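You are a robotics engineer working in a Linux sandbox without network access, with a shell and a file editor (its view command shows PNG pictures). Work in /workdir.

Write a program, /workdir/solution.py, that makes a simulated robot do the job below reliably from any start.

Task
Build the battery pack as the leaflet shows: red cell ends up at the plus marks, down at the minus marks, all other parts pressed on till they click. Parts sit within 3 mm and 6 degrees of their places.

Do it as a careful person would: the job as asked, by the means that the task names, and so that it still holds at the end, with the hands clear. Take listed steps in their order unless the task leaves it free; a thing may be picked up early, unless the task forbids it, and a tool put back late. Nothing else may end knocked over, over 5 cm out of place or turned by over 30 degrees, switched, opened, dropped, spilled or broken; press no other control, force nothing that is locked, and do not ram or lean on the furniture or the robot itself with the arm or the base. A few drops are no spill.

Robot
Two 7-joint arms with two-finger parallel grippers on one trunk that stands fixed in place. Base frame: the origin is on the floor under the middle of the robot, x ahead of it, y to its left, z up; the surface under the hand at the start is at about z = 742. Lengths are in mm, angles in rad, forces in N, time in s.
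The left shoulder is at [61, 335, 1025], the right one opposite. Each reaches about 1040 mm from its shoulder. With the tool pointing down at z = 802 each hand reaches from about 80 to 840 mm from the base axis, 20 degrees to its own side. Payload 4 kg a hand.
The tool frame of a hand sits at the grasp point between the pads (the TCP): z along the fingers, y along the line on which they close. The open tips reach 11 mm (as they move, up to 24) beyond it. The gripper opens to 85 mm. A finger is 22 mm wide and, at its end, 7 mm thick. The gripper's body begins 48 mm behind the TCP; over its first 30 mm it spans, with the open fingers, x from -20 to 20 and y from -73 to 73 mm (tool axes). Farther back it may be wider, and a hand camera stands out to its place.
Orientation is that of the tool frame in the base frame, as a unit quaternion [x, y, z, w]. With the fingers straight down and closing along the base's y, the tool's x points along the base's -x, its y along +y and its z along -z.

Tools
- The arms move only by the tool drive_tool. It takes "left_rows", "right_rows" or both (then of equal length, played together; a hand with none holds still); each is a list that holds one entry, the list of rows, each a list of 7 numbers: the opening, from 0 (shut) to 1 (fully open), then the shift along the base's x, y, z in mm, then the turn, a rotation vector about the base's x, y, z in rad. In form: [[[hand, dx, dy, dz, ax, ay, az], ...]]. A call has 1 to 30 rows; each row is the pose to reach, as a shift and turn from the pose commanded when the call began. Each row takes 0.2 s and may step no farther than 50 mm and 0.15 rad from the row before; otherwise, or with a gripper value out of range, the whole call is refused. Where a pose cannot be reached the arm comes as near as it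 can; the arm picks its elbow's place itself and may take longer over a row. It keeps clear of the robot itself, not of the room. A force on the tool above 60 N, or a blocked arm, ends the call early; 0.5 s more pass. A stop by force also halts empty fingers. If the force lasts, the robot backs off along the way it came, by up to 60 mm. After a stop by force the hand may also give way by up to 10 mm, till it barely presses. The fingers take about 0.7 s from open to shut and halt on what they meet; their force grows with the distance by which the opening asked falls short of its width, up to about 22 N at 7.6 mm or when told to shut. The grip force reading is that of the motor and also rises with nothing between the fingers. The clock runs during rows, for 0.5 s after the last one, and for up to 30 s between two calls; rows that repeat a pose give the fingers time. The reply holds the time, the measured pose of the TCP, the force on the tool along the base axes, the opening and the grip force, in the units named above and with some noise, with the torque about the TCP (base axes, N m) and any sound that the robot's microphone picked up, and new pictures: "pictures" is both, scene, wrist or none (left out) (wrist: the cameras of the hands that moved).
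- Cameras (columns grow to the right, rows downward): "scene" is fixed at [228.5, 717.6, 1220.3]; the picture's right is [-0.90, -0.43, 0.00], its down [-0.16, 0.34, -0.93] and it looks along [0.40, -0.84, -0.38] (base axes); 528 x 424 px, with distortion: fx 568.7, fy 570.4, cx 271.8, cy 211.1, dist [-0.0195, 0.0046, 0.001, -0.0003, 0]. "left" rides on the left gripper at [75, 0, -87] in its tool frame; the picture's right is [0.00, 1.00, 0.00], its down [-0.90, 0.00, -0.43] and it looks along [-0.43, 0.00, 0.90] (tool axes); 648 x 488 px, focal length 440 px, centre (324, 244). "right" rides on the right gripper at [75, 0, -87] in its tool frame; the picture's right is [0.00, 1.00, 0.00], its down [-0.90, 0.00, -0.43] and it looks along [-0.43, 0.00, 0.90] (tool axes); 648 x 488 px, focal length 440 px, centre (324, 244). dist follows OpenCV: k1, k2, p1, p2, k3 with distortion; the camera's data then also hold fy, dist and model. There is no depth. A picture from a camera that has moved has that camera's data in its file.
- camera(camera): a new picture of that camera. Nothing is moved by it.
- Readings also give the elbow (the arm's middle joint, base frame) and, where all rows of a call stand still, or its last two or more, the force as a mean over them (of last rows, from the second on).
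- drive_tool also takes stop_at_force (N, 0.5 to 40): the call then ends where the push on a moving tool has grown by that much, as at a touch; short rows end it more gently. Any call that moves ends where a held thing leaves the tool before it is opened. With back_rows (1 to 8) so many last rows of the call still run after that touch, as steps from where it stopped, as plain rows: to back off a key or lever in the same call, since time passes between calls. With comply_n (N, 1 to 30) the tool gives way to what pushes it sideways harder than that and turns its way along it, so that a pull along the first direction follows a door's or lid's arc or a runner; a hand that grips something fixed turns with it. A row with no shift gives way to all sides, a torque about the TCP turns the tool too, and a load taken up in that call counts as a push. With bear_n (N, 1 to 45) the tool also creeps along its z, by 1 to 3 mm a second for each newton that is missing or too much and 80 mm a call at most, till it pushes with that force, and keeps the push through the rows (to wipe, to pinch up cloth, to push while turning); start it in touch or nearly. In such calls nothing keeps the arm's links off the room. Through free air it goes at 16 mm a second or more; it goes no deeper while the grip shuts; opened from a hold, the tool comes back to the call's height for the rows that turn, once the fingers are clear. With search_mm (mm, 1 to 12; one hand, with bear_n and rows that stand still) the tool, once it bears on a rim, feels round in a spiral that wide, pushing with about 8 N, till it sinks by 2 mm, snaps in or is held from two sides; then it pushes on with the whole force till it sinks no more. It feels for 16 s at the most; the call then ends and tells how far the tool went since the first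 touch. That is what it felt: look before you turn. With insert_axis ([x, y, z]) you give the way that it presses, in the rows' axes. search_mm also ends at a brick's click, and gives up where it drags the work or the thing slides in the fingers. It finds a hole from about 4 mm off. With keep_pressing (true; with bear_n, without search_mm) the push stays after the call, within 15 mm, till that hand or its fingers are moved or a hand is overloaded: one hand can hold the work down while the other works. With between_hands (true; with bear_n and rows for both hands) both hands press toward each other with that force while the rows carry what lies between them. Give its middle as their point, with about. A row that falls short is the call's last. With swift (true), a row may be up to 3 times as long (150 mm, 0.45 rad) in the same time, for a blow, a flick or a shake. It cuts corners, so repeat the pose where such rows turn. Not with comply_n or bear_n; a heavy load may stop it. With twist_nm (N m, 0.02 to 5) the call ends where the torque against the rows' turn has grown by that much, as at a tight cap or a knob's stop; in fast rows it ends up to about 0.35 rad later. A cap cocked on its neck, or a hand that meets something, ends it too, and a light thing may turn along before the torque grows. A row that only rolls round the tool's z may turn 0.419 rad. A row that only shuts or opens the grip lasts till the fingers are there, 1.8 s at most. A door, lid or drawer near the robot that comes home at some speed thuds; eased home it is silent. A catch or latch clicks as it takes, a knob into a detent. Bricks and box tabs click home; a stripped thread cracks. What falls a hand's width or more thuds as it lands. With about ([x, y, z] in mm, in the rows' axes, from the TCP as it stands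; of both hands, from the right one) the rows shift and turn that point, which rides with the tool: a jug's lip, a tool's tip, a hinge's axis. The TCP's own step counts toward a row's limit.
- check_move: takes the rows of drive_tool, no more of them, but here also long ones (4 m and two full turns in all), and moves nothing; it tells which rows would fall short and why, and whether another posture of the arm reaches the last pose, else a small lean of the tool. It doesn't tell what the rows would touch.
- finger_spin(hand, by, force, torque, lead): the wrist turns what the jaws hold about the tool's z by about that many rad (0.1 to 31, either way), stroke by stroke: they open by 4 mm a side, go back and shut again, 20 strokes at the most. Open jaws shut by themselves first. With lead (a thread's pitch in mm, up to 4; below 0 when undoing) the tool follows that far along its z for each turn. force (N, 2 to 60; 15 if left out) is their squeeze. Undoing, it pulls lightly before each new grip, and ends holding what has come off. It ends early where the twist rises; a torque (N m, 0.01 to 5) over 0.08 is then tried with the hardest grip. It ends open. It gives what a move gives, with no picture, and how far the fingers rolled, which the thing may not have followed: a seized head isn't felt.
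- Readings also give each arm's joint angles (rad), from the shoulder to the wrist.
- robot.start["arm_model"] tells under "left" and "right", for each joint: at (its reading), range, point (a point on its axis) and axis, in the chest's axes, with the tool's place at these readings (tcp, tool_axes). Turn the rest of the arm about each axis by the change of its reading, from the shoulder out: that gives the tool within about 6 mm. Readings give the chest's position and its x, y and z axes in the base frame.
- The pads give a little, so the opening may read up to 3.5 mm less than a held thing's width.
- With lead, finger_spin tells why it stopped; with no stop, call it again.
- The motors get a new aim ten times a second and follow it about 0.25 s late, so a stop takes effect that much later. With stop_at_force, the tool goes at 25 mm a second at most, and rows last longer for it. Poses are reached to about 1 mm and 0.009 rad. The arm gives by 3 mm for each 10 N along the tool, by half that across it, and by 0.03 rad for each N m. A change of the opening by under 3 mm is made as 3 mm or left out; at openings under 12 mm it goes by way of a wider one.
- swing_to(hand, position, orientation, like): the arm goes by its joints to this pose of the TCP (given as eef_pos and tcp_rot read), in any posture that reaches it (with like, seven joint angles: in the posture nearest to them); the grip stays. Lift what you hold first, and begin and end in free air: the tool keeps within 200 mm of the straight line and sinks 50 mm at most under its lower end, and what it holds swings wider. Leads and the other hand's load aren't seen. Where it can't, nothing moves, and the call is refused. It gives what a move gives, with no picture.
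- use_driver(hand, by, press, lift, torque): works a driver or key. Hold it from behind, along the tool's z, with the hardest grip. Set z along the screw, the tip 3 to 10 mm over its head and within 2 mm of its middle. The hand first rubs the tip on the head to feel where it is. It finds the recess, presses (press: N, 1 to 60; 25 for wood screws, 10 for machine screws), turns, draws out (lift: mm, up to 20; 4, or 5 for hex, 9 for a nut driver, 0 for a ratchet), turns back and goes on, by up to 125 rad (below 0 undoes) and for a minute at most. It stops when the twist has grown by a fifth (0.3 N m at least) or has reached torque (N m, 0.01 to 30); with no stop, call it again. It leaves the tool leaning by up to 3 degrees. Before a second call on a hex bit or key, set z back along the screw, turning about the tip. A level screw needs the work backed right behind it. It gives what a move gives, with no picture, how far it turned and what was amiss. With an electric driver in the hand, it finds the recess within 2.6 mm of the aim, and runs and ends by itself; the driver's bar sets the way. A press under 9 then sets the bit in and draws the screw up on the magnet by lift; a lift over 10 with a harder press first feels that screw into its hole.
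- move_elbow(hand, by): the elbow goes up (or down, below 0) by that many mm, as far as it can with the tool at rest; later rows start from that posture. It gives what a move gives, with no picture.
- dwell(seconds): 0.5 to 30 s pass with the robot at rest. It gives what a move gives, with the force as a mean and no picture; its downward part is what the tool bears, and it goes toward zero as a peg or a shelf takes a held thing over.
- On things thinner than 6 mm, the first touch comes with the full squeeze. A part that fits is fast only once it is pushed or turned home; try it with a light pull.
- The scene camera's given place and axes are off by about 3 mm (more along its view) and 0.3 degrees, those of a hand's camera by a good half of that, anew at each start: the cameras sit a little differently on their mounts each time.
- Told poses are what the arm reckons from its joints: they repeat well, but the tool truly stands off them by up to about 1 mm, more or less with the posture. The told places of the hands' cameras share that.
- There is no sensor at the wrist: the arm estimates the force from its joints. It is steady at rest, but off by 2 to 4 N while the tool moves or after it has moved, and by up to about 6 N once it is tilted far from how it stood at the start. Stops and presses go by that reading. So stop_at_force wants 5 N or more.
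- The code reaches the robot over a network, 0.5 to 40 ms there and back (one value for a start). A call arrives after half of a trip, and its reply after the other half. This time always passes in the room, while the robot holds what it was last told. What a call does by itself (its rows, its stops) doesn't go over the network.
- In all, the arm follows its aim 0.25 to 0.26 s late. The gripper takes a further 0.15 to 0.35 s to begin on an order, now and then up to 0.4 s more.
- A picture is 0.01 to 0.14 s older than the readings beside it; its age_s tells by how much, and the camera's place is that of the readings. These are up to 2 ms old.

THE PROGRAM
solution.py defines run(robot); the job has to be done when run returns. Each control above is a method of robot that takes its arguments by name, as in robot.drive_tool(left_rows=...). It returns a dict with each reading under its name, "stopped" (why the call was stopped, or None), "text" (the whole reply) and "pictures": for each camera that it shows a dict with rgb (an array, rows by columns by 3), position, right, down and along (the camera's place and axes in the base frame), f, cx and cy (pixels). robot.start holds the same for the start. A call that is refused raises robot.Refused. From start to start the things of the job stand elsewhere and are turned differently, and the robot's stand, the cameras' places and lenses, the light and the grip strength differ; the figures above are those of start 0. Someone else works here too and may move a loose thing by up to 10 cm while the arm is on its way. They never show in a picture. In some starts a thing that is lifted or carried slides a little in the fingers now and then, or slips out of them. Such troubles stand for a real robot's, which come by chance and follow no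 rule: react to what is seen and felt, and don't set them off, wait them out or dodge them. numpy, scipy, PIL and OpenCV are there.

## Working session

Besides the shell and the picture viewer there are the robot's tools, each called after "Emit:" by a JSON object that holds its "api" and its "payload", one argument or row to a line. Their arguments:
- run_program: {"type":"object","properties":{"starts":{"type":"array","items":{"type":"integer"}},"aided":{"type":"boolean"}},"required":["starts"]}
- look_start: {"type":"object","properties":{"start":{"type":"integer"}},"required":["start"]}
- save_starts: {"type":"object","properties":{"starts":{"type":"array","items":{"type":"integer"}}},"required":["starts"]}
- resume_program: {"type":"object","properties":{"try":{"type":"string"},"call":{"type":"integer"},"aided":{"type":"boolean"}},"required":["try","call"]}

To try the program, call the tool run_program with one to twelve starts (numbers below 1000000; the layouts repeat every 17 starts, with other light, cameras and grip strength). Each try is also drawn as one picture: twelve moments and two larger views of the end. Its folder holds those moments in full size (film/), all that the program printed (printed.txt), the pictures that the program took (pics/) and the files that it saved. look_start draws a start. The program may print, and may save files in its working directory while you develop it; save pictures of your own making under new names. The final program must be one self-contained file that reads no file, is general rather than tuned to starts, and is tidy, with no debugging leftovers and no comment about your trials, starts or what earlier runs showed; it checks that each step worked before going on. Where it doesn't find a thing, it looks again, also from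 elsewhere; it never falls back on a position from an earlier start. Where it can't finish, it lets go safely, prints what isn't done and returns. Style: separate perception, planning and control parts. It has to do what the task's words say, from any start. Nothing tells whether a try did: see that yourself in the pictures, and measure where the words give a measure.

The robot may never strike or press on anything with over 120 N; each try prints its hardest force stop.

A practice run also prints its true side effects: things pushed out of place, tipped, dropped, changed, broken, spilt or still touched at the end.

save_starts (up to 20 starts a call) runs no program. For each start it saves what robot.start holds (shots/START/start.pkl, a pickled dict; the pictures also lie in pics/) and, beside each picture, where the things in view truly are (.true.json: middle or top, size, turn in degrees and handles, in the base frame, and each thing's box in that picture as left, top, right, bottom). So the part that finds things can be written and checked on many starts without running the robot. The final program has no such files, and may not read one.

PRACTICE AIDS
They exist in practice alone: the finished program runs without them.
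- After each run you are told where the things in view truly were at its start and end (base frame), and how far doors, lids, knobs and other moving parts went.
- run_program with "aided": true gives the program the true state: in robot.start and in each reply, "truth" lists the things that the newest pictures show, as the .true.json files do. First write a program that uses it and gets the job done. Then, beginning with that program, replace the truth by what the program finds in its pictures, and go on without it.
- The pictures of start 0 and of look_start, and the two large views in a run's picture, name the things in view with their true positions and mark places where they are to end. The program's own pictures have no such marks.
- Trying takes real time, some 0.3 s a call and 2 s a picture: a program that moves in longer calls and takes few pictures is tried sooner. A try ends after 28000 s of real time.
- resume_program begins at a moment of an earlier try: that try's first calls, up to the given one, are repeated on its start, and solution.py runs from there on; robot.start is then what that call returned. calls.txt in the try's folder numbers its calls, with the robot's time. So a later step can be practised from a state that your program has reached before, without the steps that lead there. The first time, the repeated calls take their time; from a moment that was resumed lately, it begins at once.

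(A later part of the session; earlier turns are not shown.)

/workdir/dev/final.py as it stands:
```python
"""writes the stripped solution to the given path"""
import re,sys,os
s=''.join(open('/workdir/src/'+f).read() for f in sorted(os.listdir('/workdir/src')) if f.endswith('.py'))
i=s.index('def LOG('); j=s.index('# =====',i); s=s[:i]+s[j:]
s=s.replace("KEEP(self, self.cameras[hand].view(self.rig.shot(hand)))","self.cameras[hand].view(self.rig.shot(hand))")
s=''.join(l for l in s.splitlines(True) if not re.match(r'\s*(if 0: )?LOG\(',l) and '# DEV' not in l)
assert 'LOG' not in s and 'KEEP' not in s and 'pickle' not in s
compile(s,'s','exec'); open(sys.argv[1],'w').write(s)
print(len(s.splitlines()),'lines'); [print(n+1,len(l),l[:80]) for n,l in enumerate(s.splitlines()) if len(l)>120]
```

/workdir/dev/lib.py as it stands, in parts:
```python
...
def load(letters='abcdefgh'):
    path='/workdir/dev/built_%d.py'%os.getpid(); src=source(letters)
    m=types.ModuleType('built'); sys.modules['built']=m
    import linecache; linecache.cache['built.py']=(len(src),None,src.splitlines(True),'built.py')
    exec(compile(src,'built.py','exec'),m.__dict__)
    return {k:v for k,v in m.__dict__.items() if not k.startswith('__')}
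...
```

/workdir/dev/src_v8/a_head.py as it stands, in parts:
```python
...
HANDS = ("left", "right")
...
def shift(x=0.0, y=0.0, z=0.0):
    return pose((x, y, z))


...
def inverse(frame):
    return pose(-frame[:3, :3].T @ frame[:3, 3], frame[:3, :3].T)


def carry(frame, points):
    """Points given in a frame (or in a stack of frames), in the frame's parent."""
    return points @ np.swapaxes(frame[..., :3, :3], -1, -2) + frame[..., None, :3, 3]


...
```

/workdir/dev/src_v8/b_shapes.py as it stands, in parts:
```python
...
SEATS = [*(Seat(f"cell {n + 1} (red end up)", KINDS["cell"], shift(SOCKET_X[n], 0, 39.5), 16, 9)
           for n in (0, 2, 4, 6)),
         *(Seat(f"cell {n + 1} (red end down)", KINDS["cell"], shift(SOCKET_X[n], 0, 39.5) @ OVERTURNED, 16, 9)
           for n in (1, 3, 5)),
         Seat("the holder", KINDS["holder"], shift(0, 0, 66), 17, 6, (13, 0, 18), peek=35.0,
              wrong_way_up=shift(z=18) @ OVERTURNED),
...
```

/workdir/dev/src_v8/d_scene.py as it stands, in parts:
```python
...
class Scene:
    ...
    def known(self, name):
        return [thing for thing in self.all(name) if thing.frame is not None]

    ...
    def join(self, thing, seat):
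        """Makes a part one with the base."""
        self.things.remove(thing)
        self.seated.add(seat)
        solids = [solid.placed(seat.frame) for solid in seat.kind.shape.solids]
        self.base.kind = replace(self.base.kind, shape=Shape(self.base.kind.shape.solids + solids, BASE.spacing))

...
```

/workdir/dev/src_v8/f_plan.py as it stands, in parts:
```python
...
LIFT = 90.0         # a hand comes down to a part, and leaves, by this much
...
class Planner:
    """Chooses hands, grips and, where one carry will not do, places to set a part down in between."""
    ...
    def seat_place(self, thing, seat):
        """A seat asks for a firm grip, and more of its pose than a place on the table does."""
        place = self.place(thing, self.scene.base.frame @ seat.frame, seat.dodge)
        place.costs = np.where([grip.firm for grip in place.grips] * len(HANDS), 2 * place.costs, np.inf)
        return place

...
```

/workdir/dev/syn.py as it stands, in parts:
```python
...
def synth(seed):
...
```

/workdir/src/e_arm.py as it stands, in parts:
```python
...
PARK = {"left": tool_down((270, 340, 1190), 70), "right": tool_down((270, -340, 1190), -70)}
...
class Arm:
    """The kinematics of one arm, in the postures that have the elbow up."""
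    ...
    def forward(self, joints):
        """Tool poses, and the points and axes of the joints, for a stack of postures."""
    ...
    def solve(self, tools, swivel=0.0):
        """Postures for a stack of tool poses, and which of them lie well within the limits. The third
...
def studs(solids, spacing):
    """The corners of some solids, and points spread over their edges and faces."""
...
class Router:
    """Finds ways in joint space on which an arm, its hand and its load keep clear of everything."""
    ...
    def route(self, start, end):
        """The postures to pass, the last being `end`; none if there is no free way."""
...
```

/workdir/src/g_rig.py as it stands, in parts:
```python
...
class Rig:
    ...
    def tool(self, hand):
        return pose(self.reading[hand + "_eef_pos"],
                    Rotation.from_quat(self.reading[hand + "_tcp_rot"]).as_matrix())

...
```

```bash
cd /workdir; sed -n 45,80p dev/syn.py; export OMP_NUM_THREADS=1 OPENBLAS_NUM_THREADS=1; (python dev/syn.py 240 300 > /tmp/s1.txt 2>&1 & python dev/syn.py 300 360 > /tmp/s2.txt 2>&1; wait); cat /tmp/s1.txt /tmp/s2.txt | wc -l
```

```text
    for seat in SEATS:
        for hop in range(8):
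            try: thing,mv=pl.choose(seat)
            except Trouble as e: out.append(f'FAIL {seat.label} {e}'); sc.join(sc.known(seat.kind.name)[0],seat); break
            if mv.cost>HOPELESS:
                out.append(f'shove {seat.kind.name} {thing.middle.round()}')
                try: hold,way=pl.shoving(thing)
                except Trouble: out.append('NOSHOVE'); sc.join(thing,seat); break
                a=arms[hold.hand]; q1=a.solve((shift(z=LIFT)@hold.tool)[None],hold.swivel)[0][0]
                if not Router(a,sc,0,[]).route(park[hold.hand],q1): out.append('NOROUTE')
                f=pose(unit(way)*SHOVE)@thing.frame; g=sc.settled(thing.kind,f); thing.frame=f if g is None else g; continue
            h=mv.take.hand; a=arms[h]; q[other(h)]=park[other(h)]
            q1=a.solve((shift(z=LIFT)@mv.take.tool)[None],mv.take.swivel)[0][0]; q2=a.solve((shift(z=LIFT)@shift(*-seat.dodge*mv.seats*mv.leave.tool[:3,2]*(1,1,0))@mv.leave.tool)[None],mv.leave.swivel)[0][0]
            r1=Router(a,sc,round(mv.take.opening),[]).route(q[h],q1); f0=thing.frame; thing.frame=None
            r2=Router(a,sc,round(mv.take.grip.width),[carry(inverse(mv.take.grip.tool),studs(thing.kind.shape.solids,8))]).route(q1,q2)
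            q[h]=q2; thing.frame=mv.leave.frame
            line=f'{seat.kind.name} {h[0]} c{mv.cost:.0f} p{pitch(mv.take.tool):.0f}/{pitch(mv.leave.tool):.0f} r{len(r1)}/{len(r2)}'+('' if mv.seats else ' ->table')
            for r,qq,w in((r1,q1,mv.take.opening),(r2,q2,mv.take.grip.width)):
                if not r: R=Router(a,sc,round(w),[]); line+=f' [g{R.relief.grade(a.forward(qq[None])[0],R.points,14.0)} room{a.room_left(qq[None],R.fixtures).round()} at {a.forward(qq[None])[0][0,:3,3].round()} {qq[:3]}]'
            if verbose: print(line,f0[:3,3])
            elif mv.cost>70 or not r1 or not r2 or hop>5: out.append(line)
            if mv.seats: sc.join(thing,seat); break
        if seat.button and not pl.options(PRESSES,ROUND,sc.base.frame@seat.frame@shift(*seat.button),sc.obstacles()): out.append('NOPRESS '+seat.label)
    f=sc.base.frame
    print('==',seed,round(time.time()-t00),'base(%.0f,%.0f,%.0f)'%(*f[:2,3],np.degrees(np.arctan2(f[1,0],f[0,0]))),'; '.join(out),flush=True)
if __name__=='__main__':
    if sys.argv[1]=='far':
        for s in range(17):
            sc=scene_of(s); print(s,sorted([(round(far(t.middle)),t.kind.name) for t in sc.things])[-3:],round(far(sc.base.middle)))
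    elif sys.argv[1]=='-l': [check(int(a)) for a in sys.argv[2:]]
    elif sys.argv[1]=='-v': check(int(sys.argv[2]),True)
    else:
        for seed in range(int(sys.argv[1]),int(sys.argv[2])): check(seed)
Still running in the background as job /tmp/bash_jobs.1000/b160b4c64e9f (pid 14615).
```

```bash
cat /tmp/s1.txt /tmp/s2.txt | wc -l; cat /tmp/s1.txt /tmp/s2.txt | grep -E "FAIL|NOSHOVE|NOROUTE|NOPRESS|r0/|/0|shove" | sed 's/  */ /g' | cut -c1-260
```

```text
80
== 241 19 base(585,-87,-91) shove fuse [ 812. -318. 747.]; shove fuse [ 785. -302. 747.]
== 257 59 base(459,-137,64) shove module [ 824. -486. 751.]; shove module [ 794. -478. 751.]; shove module [ 763. -470. 751.]
== 313 14 base(404,31,-85) shove link [ 856. -444. 752.]
== 318 46 base(669,-170,90) shove fuse [ 841. -527. 747.]
== 331 10 base(406,-137,88) shove fuse [ 845. -553. 745.]
== 341 60 base(493,10,122) fuse l c20 p43/45 r1/0 [g[4] room[11.] at [ 543. -135. 868.] [1.1 1.08 0. ]]
```

```bash
cat /tmp/s1.txt /tmp/s2.txt | wc -l; cat /tmp/s1.txt /tmp/s2.txt | grep -E "FAIL|NOSHOVE|NOROUTE|NOPRESS|r0/|/0|shove" | sed 's/  */ /g' | cut -c1-260
```

```text
113
== 241 19 base(585,-87,-91) shove fuse [ 812. -318. 747.]; shove fuse [ 785. -302. 747.]
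== 257 59 base(459,-137,64) shove module [ 824. -486. 751.]; shove module [ 794. -478. 751.]; shove module [ 763. -470. 751.]
== 275 13 base(557,-221,-43) shove link [ 909. -469. 753.]
== 276 10 base(557,-18,114) fuse l c20 p43/45 r1/0 [g[4] room[10.] at [ 585. -169. 868.] [1.06 1.13 0. ]]
== 313 14 base(404,31,-85) shove link [ 856. -444. 752.]
== 318 46 base(669,-170,90) shove fuse [ 841. -527. 747.]
== 331 10 base(406,-137,88) shove fuse [ 845. -553. 745.]
== 341 60 base(493,10,122) fuse l c20 p43/45 r1/0 [g[4] room[11.] at [ 543. -135. 868.] [1.1 1.08 0. ]]
```

```bash
cd /workdir && cat > dev/q2.py <<'EOF'
from syn import *
for seed in map(int,sys.argv[1:]):
    s,sc=synth(seed); st=pickle.load(open(f'shots/{s}/start.pkl','rb')); arms={h:Arm(st,h) for h in HANDS}
    park={h:arms[h].solve(PARK[h][None])[0][0] for h in HANDS}; pl=Planner(arms,sc,lambda h:park[h])
    for seat in SEATS[:-1]: sc.join(sc.known(seat.kind.name)[0],seat)
    seat=SEATS[-1]; t=sc.known('fuse')[0]; goal=pl.seat_place(t,seat)
    for c in np.argsort(goal.costs)[:8]:
        if not np.isfinite(goal.costs[c]): break
        hold=goal.hold(c); a=arms[hold.hand]
        q2=a.solve((shift(z=LIFT)@shift(*-seat.dodge*hold.tool[:3,2]*(1,1,0))@hold.tool)[None],hold.swivel)[0][0]
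        f=t.frame; t.frame=None; R=Router(a,sc,round(hold.grip.width),[carry(inverse(hold.grip.tool),studs(t.kind.shape.solids,8))]); t.frame=f
        pts=a.forward(q2[None])[1]; mid=np.stack([(1-sh)*pts[:,i]+sh*pts[:,j] for i,j,sh,_ in a.LINK_BALLS],1)
        gaps=[(sh.gaps(carry(inverse(fr),mid))[...,sh.bulky].min(axis=-1)[0]-[b[3] for b in a.LINK_BALLS]).round().astype(int).tolist() for sh,fr in [R.fixtures[2],a.other_arm]]
        print(seed,hold.hand,round(goal.costs[c],1),hold.tool[:3,2].round(2),'sw',hold.swivel,q2.round(2),'route',len(R.route(a.hub,q2)),gaps)
EOF
python dev/q2.py 276 341
```

```text
276 left 15.2 [ 0.65  0.29 -0.71] sw 0.0 [1.06 1.13 0.   0.82 0.84 1.24 1.35] route 0 [[743, 681, 639, 575, 507], [356, 175, 110, 22, 10]]
276 left 16.1 [ 0.65  0.29 -0.71] sw 0.0 [ 1.06  1.13  0.    0.82  0.84  1.24 -1.79] route 2 [[743, 681, 639, 575, 507], [356, 175, 110, 22, 10]]
276 right 16.4 [ 0.6   0.27 -0.75] sw 0.0 [ 0.22  0.53 -0.    2.17  0.44 -0.3  -0.28] route 1 [[755, 734, 673, 589, 502], [501, 463, 471, 458, 439]]
276 right 17.9 [ 0.65  0.29 -0.71] sw 0.0 [ 0.22  0.56 -0.    2.22  0.34 -0.43 -0.17] route 1 [[751, 724, 668, 590, 507], [502, 463, 473, 463, 446]]
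276 right 18.6 [ 0.6   0.27 -0.75] sw -0.6 [ 0.66  0.59  0.6   2.18 -2.18  0.52 -0.91] route 2 [[762, 749, 683, 594, 501], [452, 365, 405, 426, 440]]
276 right 19.3 [ 0.56  0.25 -0.79] sw -0.6 [ 0.67  0.57  0.6   2.12 -1.94  0.44  1.99] route 2 [[765, 755, 685, 592, 495], [453, 367, 404, 422, 433]]
276 right 20.0 [ 0.56  0.25 -0.79] sw -0.6 [ 0.67  0.57  0.6   2.12 -1.94  0.44 -1.15] route 2 [[765, 755, 685, 592, 495], [453, 367, 404, 422, 433]]
276 right 20.0 [ 0.72  0.32 -0.62] sw 0.0 [ 0.2   0.63 -0.    2.33  0.26 -0.72 -0.06] route 2 [[736, 694, 650, 585, 514], [501, 462, 476, 470, 457]]
341 left 15.2 [ 0.6   0.38 -0.71] sw 0.0 [1.1  1.08 0.   0.94 0.82 1.32 1.18] route 2 [[710, 657, 616, 552, 484], [357, 177, 113, 27, 11]]
341 left 16.2 [ 0.6   0.38 -0.71] sw 0.0 [ 1.1   1.08  0.    0.94  0.82  1.32 -1.96] route 2 [[710, 657, 616, 552, 484], [357, 177, 113, 27, 11]]
341 right 18.0 [ 0.6   0.38 -0.71] sw 0.0 [ 0.25  0.53 -0.    2.31  0.46 -0.51 -0.19] route 1 [[708, 688, 636, 563, 484], [498, 457, 467, 457, 440]]
341 right 19.2 [ 0.56  0.35 -0.75] sw 0.0 [ 0.27  0.51 -0.    2.25  0.56 -0.37 -0.3 ] route 1 [[714, 700, 643, 564, 480], [498, 456, 464, 451, 432]]
341 right 19.4 [ 0.52  0.33 -0.79] sw -0.6 [ 0.73  0.54  0.6   2.21 -1.99  0.5   2.14] route 1 [[727, 728, 660, 569, 475], [452, 365, 400, 415, 423]]
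341 right 20.1 [ 0.52  0.33 -0.79] sw -0.6 [ 0.73  0.54  0.6   2.21 -1.99  0.5  -1.  ] route 2 [[727, 728, 660, 569, 475], [452, 365, 400, 415, 423]]
341 right 20.1 [ 0.6   0.38 -0.71] sw -0.6 [ 0.7   0.59  0.6   2.32 -2.32  0.71 -0.65] route 2 [[717, 707, 649, 569, 484], [449, 358, 401, 425, 440]]
341 right 20.1 [ 0.67  0.42 -0.61] sw 0.0 [ 0.22  0.62 -0.    2.41  0.38 -0.8  -0.05] route 2 [[690, 651, 614, 554, 489], [498, 456, 472, 467, 455]]
```

```bash
cd /workdir && pkill -f dev/syn.py; python dev/final.py solution.py && cp solution.py dev/final_v10.py && rm -rf dev/src_v10 && cp -r src dev/src_v10; python dev/lint.py solution.py | grep -vE "unused local|foreign"; grep -nE "LOG|KEEP|DEV|pickle|open\(|truth|__import__" solution.py; grep -niE "\b(trial|tries|earlier run|start [0-9]|run [0-9]|todo|debug)" solution.py; grep -n "print(" solution.py; grep -n "# " solution.py | grep -v "====\|----" | cut -c1-150 | sed 's/  */ /g' | head -90
```

```text
2075 lines
unused globals ['fingertips', 'run']
unused members []
563:def improve(shape, frame, views, scatter, strictness=1.0, rounds=7, tries=90, axes=np.eye(3)):
568:        twists = middle + scatter * random.standard_normal((tries, 6))
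571:        best = twists[np.argsort(-score)[:tries // 7]]
1594:            print(f"Warning: {contact}.")
2040:                print(f"Setback with {seat.label}: {cause}.")
2070:        print("The battery pack is built.")
2073:        print(f"Stopped: {cause}. Not fitted: {', '.join(seat.label for seat in SEATS if seat not in seated)}.")
28:TABLE_Z = 741.0 # between the bare top and the 2 mm mat on it
40:# Geometry
208:# The kit: the shapes of its things, and of the hand
211:# The paints. CLUTTER is whatever is neither mat nor table; ANY is not looked for.
214:SOCKET_X = 26.0 * np.arange(-3, 4) # along the base, from its red post to its black one
215:FILM = 0.1 # thickness given to a print
279:SIDEWAYS = pose(rotation=np.array([[0.0, 0, 1], [1, 0, 0], [0, 1, 0]])) # outlines in y and z
325:# The kit: its sorts of things, and their places in the pack
330:ROUND = 24 # the symmetry that stands for a round thing
339: keys: list # the paints that give it away, each with its middle and its size
340: rests: list # the turns in which it can lie on a level top
341: steady: int = 0 # in how many of the first of those it may be set down
342: symmetry: int = 1 # in how many turns about its z it fits its seat
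343: flip: np.ndarray = None # the half turn after which it looks much the same
373: frame: np.ndarray # in the base's frame
374: entry: float # how high over its place the part first meets what takes it
375: catch: float # how high over it a well aimed part may stop under a light push
376: button: tuple = None # the point on which the part is pressed till it clicks
377: dodge: float = 0.0 # the hand comes down this far back along its axis, to pass an overhang
378: peek: float = 0.0 # the part is held this far aside for a look, as it would hide the base
379: wrong_way_up: np.ndarray = None # the half turn after which the part looks the same but does not latch
382:# In the order of the leaflet's steps.
397:# Perception: pictures, and fitting a shape to them
646: found: float # the share of the visible paint borders that lie where they should
647: length: float # of those borders, in pixels
732:# Perception: the things on the table
735:CLEAR, DIM = 0.72, 0.5 # how believable a find has to be in the first search, and in the second
815: frame: np.ndarray = None # None while its place is not known
816: last_seen: np.ndarray = None # the pose in which it was lost, till it has been looked for
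817: tumbled: bool = False # it has fallen or been pushed about, and may have turned over
1067:# Planning: postures and ways
1100: self.offsets = np.diff(points[[0, 2, 4], 1]) # sideways, before and after the third joint
1216: TOLL = np.array([1000.0, 3.0, 0.8, 0.2, 0.0]) # for each step, by the grade of its clearance
1266:# Planning: grips, and the moves that bring a part to its seat
1272: tool: np.ndarray # in the part's frame
1275: firm: bool # the pads lie flat on the part, so that it can be fitted with this grip
1328:LIFT = 90.0 # a hand comes down to a part, and leaves, by this much
1329:SHOVE = 32.0 # how far the fingertips push a part that can't be gripped
1330:MIDDLE = np.array([480.0, 0.0, TABLE_Z]) # where both hands work with ease
1331:HOPELESS = 1000.0 # the cost of a way that does not lead to the seat
1339: frame: np.ndarray # of the part
1342: failures: int = 0 # how often it has been tried in vain
1354: seats: bool # it ends on the base and not on the table
1361: MARGINS = (7.0, 3.0) # between the open pads and the part
1362: FINGER_TOLL = np.array([np.inf, 5.0, 2.0, 0.6, 0.0, 0.0]) # by the grade of their clearance
1404: REGRASP = 12.0 # the cost of setting a part down and taking it anew
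1409: self.setbacks = [] # the holds that have failed at the present seat
1560:# Control: the robot's basic moves
1631:# Control: the job
1638:# How the poses of the survey are shifted and rolled for the later looks over the table.
1641:TOUCH = 8.0 # the force that ends a move where nothing should be in the way
1642:DOWN = 4.5 # a part that is felt to stand higher than this over its place is not home
1643:ATTEMPTS = 20 # carries and fresh starts for one seat
1652: frame: np.ndarray # in the tool's frame, as last seen
1653: taken: np.ndarray # the same, as it was taken or has slid since
1664: self.away = set(HANDS) # the hands that are not parked
1666: self.bumped = False # a hand has met something that the scene does not know of
```

Emit:
{"api": "run_program", "payload": {
  "starts": [1022,1023,1024,1025,1026,1027,1028,1030,1033,1036]
}}

```text
start 1022: the program ran to its end; ended at 574 s after 294 calls; force stops 0; side effects: none; picture: runs/059_start1022/film.png
truly, at the start (base frame, mm): battery pack base middle [672.0, -180.0, 783.0], turned -90.0 degrees; teal battery cell middle [587.0, -87.0, 777.0], turned 118.0 degrees; teal battery cell middle [648.0, 78.0, 781.0], turned -88.0 degrees; teal battery cell middle [687.0, 79.0, 781.0], turned -88.0 degrees; teal battery cell middle [757.0, 35.0, 777.0], turned -149.0 degrees; teal battery cell middle [626.0, 125.0, 781.0], turned -88.0 degrees; teal battery cell middle [666.0, 126.0, 781.0], turned -88.0 degrees; teal battery cell middle [802.0, 103.0, 777.0], turned -14.0 degrees; upper cell holder middle [773.0, -130.0, 751.0], turned -81.0 degrees; blue cell link middle [449.0, -233.0, 751.0], turned 109.0 degrees; blue cell link middle [509.0, -109.0, 751.0], turned -17.0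 degrees; blue cell link middle [590.0, -354.0, 753.0], turned 135.0 degrees; red terminal cap middle [595.0, -138.0, 756.0], turned -54.0 degrees; green protection module middle [698.0, -442.0, 752.0], turned 123.0 degrees; orange blade fuse middle [617.0, -443.0, 747.0], turned -55.0 degrees; white spacer bar middle [633.0, 236.0, 754.0], turned -93.0 degrees
truly, at the end (base frame, mm): battery pack base middle [673.0, -181.0, 783.0], turned -90.0 degrees; teal battery cell middle [672.0, -103.0, 782.0], turned 49.0 degrees; teal battery cell middle [673.0, -155.0, 782.0], turned -149.0 degrees; teal battery cell middle [672.0, -128.0, 782.0], turned -35.0 degrees; teal battery cell middle [673.0, -207.0, 782.0], turned -102.0 degrees; upper cell holder middle [673.0, -180.0, 818.0], turned -90.0 degrees; blue cell link middle [672.0, -141.0, 829.0], turned 90.0 degrees; blue cell link middle [673.0, -193.0, 829.0], turned -90.0 degrees; blue cell link middle [673.0, -245.0, 829.0], turned 90.0 degrees; red terminal cap middle [672.0, -102.0, 832.0], turned -118.0 degrees; green protection module middle [673.0, -338.0, 763.0], turned -90.0 degrees; orange blade fuse middle [672.0, -30.0, 766.0], turned 90.0 degrees
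The battery pack is built.

start 1023: the program ran to its end; ended at 597 s after 314 calls; force stops 0; side effects: none; picture: runs/059_start1023/film.png
truly, at the start (base frame, mm): battery pack base middle [561.0, -113.0, 783.0], turned -95.0 degrees; teal battery cell middle [579.0, 104.0, 777.0], turned 121.0 degrees; teal battery cell middle [568.0, 191.0, 781.0], turned -94.0 degrees; teal battery cell middle [608.0, 189.0, 781.0], turned -94.0 degrees; teal battery cell middle [759.0, 193.0, 777.0], turned -148.0 degrees; teal battery cell middle [551.0, 240.0, 781.0], turned -94.0 degrees; teal battery cell middle [591.0, 238.0, 781.0], turned -94.0 degrees; teal battery cell middle [662.0, 238.0, 781.0], turned 35.0 degrees; upper cell holder middle [685.0, 3.0, 751.0], turned -87.0 degrees; blue cell link middle [387.0, -30.0, 751.0], turned -56.0 degrees; blue cell link middle [569.0, -378.0, 753.0], turned -2.0 degrees; blue cell link middle [810.0, -366.0, 753.0], turned 85.0 degrees; red terminal cap middle [477.0, -162.0, 756.0], turned 128.0 degrees; green protection module middle [411.0, -344.0, 750.0], turned 149.0 degrees; orange blade fuse middle [362.0, -206.0, 745.0], turned -23.0 degrees; cell rack middle [589.0, 214.0, 752.0], turned -4.0 degrees
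truly, at the end (base frame, mm): battery pack base middle [561.0, -113.0, 783.0], turned -95.0 degrees; teal battery cell middle [568.0, -34.0, 782.0], turned 81.0 degrees; teal battery cell middle [554.0, -189.0, 782.0], turned -156.0 degrees; teal battery cell middle [566.0, -60.0, 782.0], turned -124.0 degrees; teal battery cell middle [559.0, -137.0, 782.0], turned -178.0 degrees; teal battery cell middle [557.0, -163.0, 782.0], turned -126.0 degrees; teal battery cell middle [561.0, -112.0, 782.0], turned -149.0 degrees; teal battery cell middle [564.0, -86.0, 782.0], turned 9.0 degrees; upper cell holder middle [561.0, -112.0, 818.0], turned -96.0 degrees; blue cell link middle [565.0, -73.0, 829.0], turned -95.0 degrees; blue cell link middle [560.0, -125.0, 829.0], turned 84.0 degrees; blue cell link middle [555.0, -177.0, 829.0], turned -95.0 degrees; red terminal cap middle [569.0, -34.0, 832.0], turned 90.0 degrees; green protection module middle [547.0, -269.0, 763.0], turned -95.0 degrees; orange blade fuse middle [575.0, 37.0, 766.0], turned 85.0 degrees
Setback with cell 1 (red end up): the cell slipped out of the hand.
The battery pack is built.

start 1024: the program ran to its end; ended at 616 s after 303 calls; force stops 0; side effects: none; picture: runs/059_start1024/film.png
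truly, at the start (base frame, mm): battery pack base middle [615.0, -113.0, 783.0], turned -92.0 degrees; teal battery cell middle [443.0, 7.0, 775.0], turned 104.0 degrees; teal battery cell middle [620.0, 121.0, 781.0], turned -93.0 degrees; teal battery cell middle [660.0, 119.0, 781.0], turned -93.0 degrees; teal battery cell middle [700.0, 117.0, 781.0], turned -93.0 degrees; teal battery cell middle [602.0, 170.0, 781.0], turned -93.0 degrees; teal battery cell middle [642.0, 168.0, 781.0], turned -93.0 degrees; teal battery cell middle [725.0, 254.0, 777.0], turned -48.0 degrees; upper cell holder middle [732.0, -59.0, 751.0], turned -96.0 degrees; blue cell link middle [430.0, -162.0, 751.0], turned 168.0 degrees; blue cell link middle [373.0, -231.0, 751.0], turned 130.0 degrees; blue cell link middle [642.0, -343.0, 753.0], turned 100.0 degrees; red terminal cap middle [542.0, -199.0, 756.0], turned -69.0 degrees; green protection module middle [562.0, -376.0, 752.0], turned -14.0 degrees; orange blade fuse middle [461.0, -289.0, 745.0], turned -77.0 degrees; cell rack middle [641.0, 144.0, 752.0], turned -3.0 degrees
truly, at the end (base frame, mm): battery pack base middle [616.0, -113.0, 783.0], turned -92.0 degrees; teal battery cell middle [618.0, -34.0, 782.0], turned 25.0 degrees; teal battery cell middle [615.0, -138.0, 782.0], turned -114.0 degrees; teal battery cell middle [617.0, -60.0, 782.0], turned -47.0 degrees; teal battery cell middle [614.0, -190.0, 782.0], turned 157.0 degrees; teal battery cell middle [616.0, -111.0, 782.0], turned -149.0 degrees; teal battery cell middle [614.0, -164.0, 782.0], turned -53.0 degrees; teal battery cell middle [616.0, -86.0, 782.0], turned -76.0 degrees; upper cell holder middle [616.0, -112.0, 818.0], turned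 -92.0 degrees; blue cell link middle [614.0, -177.0, 829.0], turned 88.0 degrees; blue cell link middle [615.0, -125.0, 829.0], turned 88.0 degrees; blue cell link middle [617.0, -73.0, 829.0], turned 88.0 degrees; red terminal cap middle [618.0, -34.0, 832.0], turned -118.0 degrees; green protection module middle [611.0, -269.0, 763.0], turned -92.0 degrees; orange blade fuse middle [620.0, 38.0, 766.0], turned 89.0 degrees
The battery pack is built.

start 1025: the program ran to its end; ended at 601 s after 301 calls; force stops 0; side effects: none; picture: runs/059_start1025/film.png
truly, at the start (base frame, mm): battery pack base middle [352.0, 29.0, 781.0], turned -85.0 degrees; teal battery cell middle [512.0, 22.0, 777.0], turned -100.0 degrees; teal battery cell middle [553.0, 167.0, 781.0], turned -90.0 degrees; teal battery cell middle [593.0, 167.0, 781.0], turned -90.0 degrees; teal battery cell middle [558.0, 87.0, 777.0], turned -45.0 degrees; teal battery cell middle [533.0, 215.0, 781.0], turned -90.0 degrees; teal battery cell middle [573.0, 215.0, 781.0], turned -90.0 degrees; teal battery cell middle [736.0, 172.0, 777.0], turned -6.0 degrees; upper cell holder middle [659.0, 8.0, 751.0], turned -93.0 degrees; blue cell link middle [420.0, -202.0, 751.0], turned -131.0 degrees; blue cell link middle [544.0, -146.0, 753.0], turned -23.0 degrees; blue cell link middle [549.0, -90.0, 753.0], turned 4.0 degrees; red terminal cap middle [511.0, -348.0, 756.0], turned -70.0 degrees; green protection module middle [444.0, -280.0, 751.0], turned 56.0 degrees; orange blade fuse middle [572.0, -247.0, 748.0], turned 17.0 degrees; fuse stand middle [604.0, -299.0, 750.0], turned 25.0 degrees
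truly, at the end (base frame, mm): battery pack base middle [352.0, 29.0, 781.0], turned -85.0 degrees; teal battery cell middle [349.0, 56.0, 780.0], turned -85.0 degrees; teal battery cell middle [344.0, 108.0, 780.0], turned 9.0 degrees; teal battery cell middle [347.0, 82.0, 780.0], turned -133.0 degrees; upper cell holder middle [352.0, 30.0, 816.0], turned -85.0 degrees; blue cell link middle [357.0, -35.0, 827.0], turned -85.0 degrees; blue cell link middle [353.0, 17.0, 827.0], turned -85.0 degrees; blue cell link middle [348.0, 69.0, 827.0], turned -85.0 degrees; red terminal cap middle [345.0, 108.0, 830.0], turned -77.0 degrees; green protection module middle [366.0, -127.0, 761.0], turned -85.0 degrees; orange blade fuse middle [338.0, 180.0, 764.0], turned -86.0 degrees
The battery pack is built.

start 1026: the program ran to its end; ended at 657 s after 307 calls; force stops 0; side effects: none; picture: runs/059_start1026/film.png
truly, at the start (base frame, mm): battery pack base middle [388.0, -23.0, 783.0], turned -113.0 degrees; teal battery cell middle [527.0, 183.0, 781.0], turned -89.0 degrees; teal battery cell middle [576.0, 111.0, 752.0], turned -177.0 degrees; teal battery cell middle [607.0, 186.0, 781.0], turned -89.0 degrees; teal battery cell middle [713.0, 87.0, 777.0], turned 75.0 degrees; teal battery cell middle [546.0, 232.0, 781.0], turned -89.0 degrees; teal battery cell middle [586.0, 233.0, 781.0], turned -89.0 degrees; teal battery cell middle [721.0, 202.0, 777.0], turned -87.0 degrees; upper cell holder middle [668.0, -21.0, 751.0], turned -90.0 degrees; blue cell link middle [417.0, -260.0, 751.0], turned 5.0 degrees; blue cell link middle [582.0, -48.0, 753.0], turned -29.0 degrees; blue cell link middle [780.0, -334.0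, 753.0], turned -161.0 degrees; red terminal cap middle [617.0, -306.0, 756.0], turned 173.0 degrees; green protection module middle [558.0, -304.0, 752.0], turned 4.0 degrees; orange blade fuse middle [568.0, -201.0, 747.0], turned -137.0 degrees; cell rack middle [587.0, 209.0, 752.0], turned 1.0 degrees
truly, at the end (base frame, mm): battery pack base middle [388.0, -23.0, 783.0], turned -113.0 degrees; teal battery cell middle [419.0, 50.0, 782.0], turned -65.0 degrees; teal battery cell middle [358.0, -94.0, 781.0], turned 148.0 degrees; teal battery cell middle [409.0, 25.0, 781.0], turned -153.0 degrees; teal battery cell middle [379.0, -47.0, 781.0], turned 43.0 degrees; teal battery cell middle [369.0, -71.0, 781.0], turned -127.0 degrees; teal battery cell middle [389.0, -22.0, 781.0], turned -166.0 degrees; teal battery cell middle [399.0, 2.0, 781.0], turned -115.0 degrees; upper cell holder middle [389.0, -23.0, 817.0], turned -113.0 degrees; blue cell link middle [404.0, 13.0, 828.0], turned 67.0 degrees; blue cell link middle [384.0, -35.0, 828.0], turned 67.0 degrees; blue cell link middle [363.0, -82.0, 827.0], turned -113.0 degrees; red terminal cap middle [419.0, 49.0, 831.0], turned -178.0 degrees; green protection module middle [328.0, -168.0, 761.0], turned -113.0 degrees; orange blade fuse middle [447.0, 116.0, 766.0], turned -113.0 degrees
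Setback with cell 7 (red end up): the fingers missed the cell.
Setback with cell 2 (red end down): the cell slipped out of the hand.
The battery pack is built.

start 1027: the program ran to its end; ended at 587 s after 299 calls; force stops 0; side effects: none; picture: runs/059_start1027/film.png
truly, at the start (base frame, mm): battery pack base middle [585.0, -189.0, 783.0], turned -91.0 degrees; teal battery cell middle [300.0, -46.0, 775.0], turned 148.0 degrees; teal battery cell middle [553.0, 67.0, 781.0], turned -90.0 degrees; teal battery cell middle [593.0, 67.0, 781.0], turned -90.0 degrees; teal battery cell middle [643.0, 25.0, 777.0], turned 4.0 degrees; teal battery cell middle [533.0, 115.0, 781.0], turned -90.0 degrees; teal battery cell middle [573.0, 115.0, 781.0], turned -90.0 degrees; teal battery cell middle [659.0, 178.0, 777.0], turned -107.0 degrees; upper cell holder middle [684.0, -138.0, 751.0], turned -91.0 degrees; blue cell link middle [690.0, -473.0, 753.0], turned 62.0 degrees; blue cell link middle [482.0, -483.0, 753.0], turned 90.0 degrees; blue cell link middle [557.0, -468.0, 753.0], turned 89.0 degrees; red terminal cap middle [626.0, -476.0, 756.0], turned 77.0 degrees; green protection module middle [490.0, -158.0, 752.0], turned 163.0 degrees; orange blade fuse middle [812.0, -471.0, 747.0], turned 45.0 degrees; bus tap base middle [548.0, 499.0, 782.0], turned -90.0 degrees
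truly, at the end (base frame, mm): battery pack base middle [585.0, -190.0, 783.0], turned -91.0 degrees; teal battery cell middle [586.0, -111.0, 782.0], turned 59.0 degrees; teal battery cell middle [586.0, -163.0, 782.0], turned -149.0 degrees; teal battery cell middle [587.0, -137.0, 782.0], turned -105.0 degrees; teal battery cell middle [585.0, -215.0, 782.0], turned -17.0 degrees; teal battery cell middle [585.0, -189.0, 782.0], turned -145.0 degrees; teal battery cell middle [585.0, -241.0, 782.0], turned -123.0 degrees; teal battery cell middle [585.0, -267.0, 782.0], turned 104.0 degrees; upper cell holder middle [585.0, -189.0, 818.0], turned -91.0 degrees; blue cell link middle [586.0, -150.0, 829.0], turned 89.0 degrees; blue cell link middle [585.0, -254.0, 829.0], turned 90.0 degrees; blue cell link middle [585.0, -202.0, 829.0], turned 89.0 degrees; red terminal cap middle [587.0, -111.0, 832.0], turned 76.0 degrees; green protection module middle [584.0, -347.0, 763.0], turned -91.0 degrees; orange blade fuse middle [587.0, -39.0, 766.0], turned 89.0 degrees
The battery pack is built.

start 1028: the program ran to its end; ended at 872 s after 383 calls; force stops 0; side effects: none; picture: runs/059_start1028/film.png
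truly, at the start (base frame, mm): battery pack base middle [568.0, -172.0, 783.0], turned -90.0 degrees; teal battery cell middle [496.0, 7.0, 777.0], turned -129.0 degrees; teal battery cell middle [561.0, 64.0, 781.0], turned -92.0 degrees; teal battery cell middle [601.0, 63.0, 781.0], turned -92.0 degrees; teal battery cell middle [700.0, 47.0, 766.0], turned -125.0 degrees; teal battery cell middle [543.0, 113.0, 781.0], turned -92.0 degrees; teal battery cell middle [583.0, 111.0, 781.0], turned -92.0 degrees; teal battery cell middle [713.0, 105.0, 752.0], turned 85.0 degrees; upper cell holder middle [371.0, -83.0, 750.0], turned -4.0 degrees; blue cell link middle [682.0, -496.0, 753.0], turned 24.0 degrees; blue cell link middle [404.0, -212.0, 751.0], turned -168.0 degrees; blue cell link middle [521.0, -438.0, 753.0], turned 57.0 degrees; green protection module middle [637.0, -428.0, 752.0], turned 47.0 degrees; orange blade fuse middle [496.0, -359.0, 747.0], turned -50.0 degrees; bus tap base middle [548.0, 499.0, 782.0], turned -90.0 degrees; brown perfboard middle [565.0, 646.0, 763.0], turned 0.0 degrees
truly, at the end (base frame, mm): battery pack base middle [569.0, -171.0, 783.0], turned -90.0 degrees; teal battery cell middle [569.0, -92.0, 782.0], turned -68.0 degrees; teal battery cell middle [569.0, -171.0, 782.0], turned -100.0 degrees; teal battery cell middle [569.0, -249.0, 782.0], turned 123.0 degrees; teal battery cell middle [569.0, -119.0, 782.0], turned -158.0 degrees; teal battery cell middle [569.0, -222.0, 782.0], turned -142.0 degrees; teal battery cell middle [569.0, -197.0, 782.0], turned 139.0 degrees; upper cell holder middle [569.0, -170.0, 818.0], turned -90.0 degrees; blue cell link middle [569.0, -235.0, 829.0], turned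 90.0 degrees; blue cell link middle [569.0, -183.0, 829.0], turned -90.0 degrees; red terminal cap middle [569.0, -92.0, 832.0], turned 13.0 degrees; green protection module middle [569.0, -328.0, 763.0], turned -90.0 degrees; orange blade fuse middle [569.0, -20.0, 766.0], turned 90.0 degrees
Setback with cell 3 (red end up): the cell slipped out of the hand.
Setback with cell 5 (red end up): the cell slipped out of the hand.
Setback with cell 6 (red end down): the cell slipped out of the hand.
The battery pack is built.

start 1030: the program ran to its end; ended at 566 s after 290 calls; force stops 0; side effects: none; picture: runs/059_start1030/film.png
truly, at the start (base frame, mm): battery pack base middle [545.0, -90.0, 783.0], turned -96.0 degrees; teal battery cell middle [500.0, 147.0, 781.0], turned -89.0 degrees; teal battery cell middle [540.0, 147.0, 781.0], turned -89.0 degrees; teal battery cell middle [580.0, 148.0, 781.0], turned -89.0 degrees; teal battery cell middle [686.0, 163.0, 777.0], turned 154.0 degrees; teal battery cell middle [519.0, 195.0, 781.0], turned -89.0 degrees; teal battery cell middle [559.0, 195.0, 781.0], turned -89.0 degrees; teal battery cell middle [717.0, 247.0, 777.0], turned -22.0 degrees; upper cell holder middle [663.0, -14.0, 751.0], turned -83.0 degrees; blue cell link middle [610.0, -332.0, 753.0], turned 126.0 degrees; blue cell link middle [532.0, -345.0, 753.0], turned -81.0 degrees; blue cell link middle [381.0, -153.0, 751.0], turned -170.0 degrees; red terminal cap middle [421.0, -253.0, 754.0], turned 161.0 degrees; green protection module middle [430.0, 39.0, 750.0], turned -31.0 degrees; orange blade fuse middle [768.0, -308.0, 747.0], turned 75.0 degrees; cell rack middle [559.0, 171.0, 752.0],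 turned 1.0 degrees
truly, at the end (base frame, mm): battery pack base middle [546.0, -90.0, 783.0], turned -96.0 degrees; teal battery cell middle [548.0, -63.0, 782.0], turned -107.0 degrees; teal battery cell middle [538.0, -166.0, 782.0], turned -158.0 degrees; teal battery cell middle [551.0, -36.0, 782.0], turned -56.0 degrees; teal battery cell middle [543.0, -115.0, 782.0], turned 119.0 degrees; teal battery cell middle [541.0, -140.0, 782.0], turned -121.0 degrees; teal battery cell middle [546.0, -88.0, 782.0], turned -150.0 degrees; teal battery cell middle [554.0, -11.0, 782.0], turned 3.0 degrees; upper cell holder middle [546.0, -89.0, 818.0], turned -96.0 degrees; blue cell link middle [539.0, -153.0, 829.0], turned 84.0 degrees; blue cell link middle [550.0, -50.0, 829.0], turned -96.0 degrees; blue cell link middle [544.0, -102.0, 829.0], turned -96.0 degrees; red terminal cap middle [554.0, -11.0, 832.0], turned 113.0 degrees; green protection module middle [530.0, -246.0, 763.0], turned -96.0 degrees; orange blade fuse middle [561.0, 61.0, 766.0], turned 86.0 degrees
The battery pack is built.

start 1033: the program ran to its end; ended at 739 s after 366 calls; force stops 0; side effects: none; picture: runs/059_start1033/film.png
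truly, at the start (base frame, mm): battery pack base middle [492.0, -171.0, 783.0], turned -130.0 degrees; teal battery cell middle [611.0, 69.0, 777.0], turned 97.0 degrees; teal battery cell middle [677.0, -24.0, 777.0], turned -7.0 degrees; teal battery cell middle [693.0, 167.0, 781.0], turned -90.0 degrees; teal battery cell middle [805.0, 150.0, 777.0], turned 118.0 degrees; teal battery cell middle [633.0, 215.0, 781.0], turned -90.0 degrees; teal battery cell middle [673.0, 215.0, 781.0], turned -90.0 degrees; teal battery cell middle [815.0, 227.0, 777.0], turned 53.0 degrees; upper cell holder middle [803.0, -3.0, 751.0], turned 82.0 degrees; blue cell link middle [445.0, -360.0, 751.0], turned -175.0 degrees; blue cell link middle [928.0, -329.0, 753.0], turned 68.0 degrees; blue cell link middle [722.0, -62.0, 753.0], turned -74.0 degrees; red terminal cap middle [771.0, -392.0, 756.0], turned 167.0 degrees; green protection module middle [695.0, -408.0, 752.0], turned 24.0 degrees; orange blade fuse middle [750.0, -322.0, 747.0], turned 35.0 degrees; cell rack middle [673.0, 191.0, 752.0], turned 0.0 degrees
truly, at the end (base frame, mm): battery pack base middle [492.0, -173.0, 783.0], turned -130.0 degrees; teal battery cell middle [543.0, -113.0, 782.0], turned 107.0 degrees; teal battery cell middle [509.0, -153.0, 781.0], turned -12.0 degrees; teal battery cell middle [526.0, -133.0, 781.0], turned -130.0 degrees; teal battery cell middle [441.0, -231.0, 781.0], turned 15.0 degrees; teal battery cell middle [493.0, -173.0, 781.0], turned -81.0 degrees; teal battery cell middle [459.0, -212.0, 781.0], turned -136.0 degrees; teal battery cell middle [475.0, -192.0, 781.0], turned -74.0 degrees; upper cell holder middle [492.0, -173.0, 817.0], turned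 -131.0 degrees; blue cell link middle [518.0, -143.0, 828.0], turned -130.0 degrees; blue cell link middle [450.0, -222.0, 827.0], turned 50.0 degrees; blue cell link middle [484.0, -183.0, 828.0], turned -131.0 degrees; red terminal cap middle [543.0, -114.0, 831.0], turned 127.0 degrees; green protection module middle [390.0, -293.0, 761.0], turned -130.0 degrees; orange blade fuse middle [590.0, -58.0, 766.0], turned 49.0 degrees
Setback with cell 7 (red end up): the cell slipped out of the hand.
The battery pack is built.

start 1036: the program ran to its end; ended at 907 s after 427 calls; force stops 0; side effects: none; picture: runs/059_start1036/film.png
truly, at the start (base frame, mm): battery pack base middle [667.0, -72.0, 783.0], turned -92.0 degrees; teal battery cell middle [592.0, 83.0, 777.0], turned 134.0 degrees; teal battery cell middle [618.0, 102.0, 752.0], turned 167.0 degrees; teal battery cell middle [693.0, 167.0, 781.0], turned -90.0 degrees; teal battery cell middle [736.0, 67.0, 777.0], turned -10.0 degrees; teal battery cell middle [633.0, 215.0, 781.0], turned -90.0 degrees; teal battery cell middle [673.0, 215.0, 781.0], turned -90.0 degrees; teal battery cell middle [757.0, 283.0, 753.0], turned -4.0 degrees; upper cell holder middle [790.0, 125.0, 751.0], turned -88.0 degrees; blue cell link middle [467.0, -307.0, 751.0], turned -161.0 degrees; blue cell link middle [563.0, -39.0, 753.0], turned -110.0 degrees; blue cell link middle [749.0, -125.0, 753.0], turned 64.0 degrees; red terminal cap middle [622.0, -294.0, 756.0], turned 169.0 degrees; green protection module middle [435.0, -150.0, 750.0], turned 179.0 degrees; orange blade fuse middle [704.0, -364.0, 747.0], turned 132.0 degrees; cell rack middle [673.0, 191.0, 752.0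], turned 0.0 degrees
truly, at the end (base frame, mm): battery pack base middle [667.0, -72.0, 783.0], turned -92.0 degrees; teal battery cell middle [670.0, 7.0, 782.0], turned 107.0 degrees; teal battery cell middle [667.0, -97.0, 782.0], turned 122.0 degrees; teal battery cell middle [669.0, -19.0, 782.0], turned -98.0 degrees; teal battery cell middle [668.0, -45.0, 782.0], turned -13.0 degrees; teal battery cell middle [668.0, -71.0, 782.0], turned -147.0 degrees; teal battery cell middle [666.0, -123.0, 782.0], turned -176.0 degrees; teal battery cell middle [665.0, -149.0, 782.0], turned -125.0 degrees; upper cell holder middle [667.0, -71.0, 818.0], turned -92.0 degrees; blue cell link middle [667.0, -84.0, 829.0], turned 89.0 degrees; blue cell link middle [668.0, -32.0, 829.0], turned -92.0 degrees; blue cell link middle [665.0, -136.0, 829.0], turned 89.0 degrees; red terminal cap middle [670.0, 7.0, 832.0], turned 139.0 degrees; green protection module middle [662.0, -229.0, 763.0], turned -92.0 degrees; orange blade fuse middle [672.0, 79.0, 766.0], turned 89.0 degrees
Setback with the holder: the holder is not where it was.
Setback with the holder: the holder would not go in.
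Setback with the holder: the holder is not where it was.
The battery pack is built.
```

```bash
cd /workdir && ls runs | tail -15 && ls runs/059_start1028 runs/059_start1028/film && cmp solution.py dev/final_v10.py && echo same; cat dev/pol.py
```

```text
057_start705
057_start706
057_start707
058_start715
058_start724
059_start1022
059_start1023
059_start1024
059_start1025
059_start1026
059_start1027
059_start1028
059_start1030
059_start1033
059_start1036
runs/059_start1028:
calls.txt
film
film.png
pics
printed.txt
solution.py

runs/059_start1028/film:
00_0s.png
01_26s.png
02_70s.png
03_93s.png
04_120s.png
05_159s.png
06_283s.png
07_356s.png
08_451s.png
09_558s.png
10_766s.png
11_872s.png
same
"""python dev/pol.py RUN start:x,y,yaw ... : top view of the seven cell ends, from each try's own last picture before the first link"""
import sys,glob,json,numpy as np,cv2
rows=[]
for a in sys.argv[2:]:
    s,v=a.split(':'); x,y,yaw=map(float,v.split(',')); c,n=np.cos(np.radians(yaw)),np.sin(np.radians(yaw))
    d=glob.glob(f'/workdir/runs/{sys.argv[1]}_start{s}')[0]
    U,V=np.meshgrid(np.arange(-125,125,.5),np.arange(22,-22,-.5))
    P=np.stack([x+c*U-n*V,y+n*U+c*V,np.full(U.shape,817.)],-1); best=None
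    for j in sorted(glob.glob(d+'/pics/*_[lr]*.json')):
        k=json.load(open(j))
        if 'position' not in k: continue
        q=P-k['position']; z=q@k['along']
        u,w=k['cx']+k['f']*(q@k['right'])/z,k['cy']+k['f']*(q@k['down'])/z
        if z.min()<30 or z.max()>450: continue
        im=cv2.remap(cv2.imread(j[:-4]+'png'),u.astype('f4'),w.astype('f4'),cv2.INTER_LINEAR)
        h=cv2.cvtColor(im,cv2.COLOR_BGR2HSV).astype(int); seen=0
        for i in range(7):
            m=np.hypot(U-26*(i-3),V)<7; H,S,L=h[m].T
            red=(((H<10)|(H>168))&(S>110)&(L>60)).mean(); teal=((H>75)&(H<100)&(S>90)).mean(); pale=((S<70)&(L>110)).mean()
            blue=((H>103)&(H<125)&(S>120)).mean()
            seen+=(red+pale*.3 if i%2==0 else pale)*(3 if i==5 else 1)-3*blue
        if best is None or seen>=best[0]: best=(seen,im,j.split('/')[-1])
    cv2.putText(best[1],f'{s} {best[2][:-5]}',(2,12),0,.4,(0,255,255)); rows.append(best[1])
rows+=[np.zeros_like(rows[0])]*(len(rows)%2)
cv2.imwrite('/workdir/pics/pol.png',np.vstack([np.hstack(rows[i:i+2]) for i in range(0,len(rows),2)]))
```

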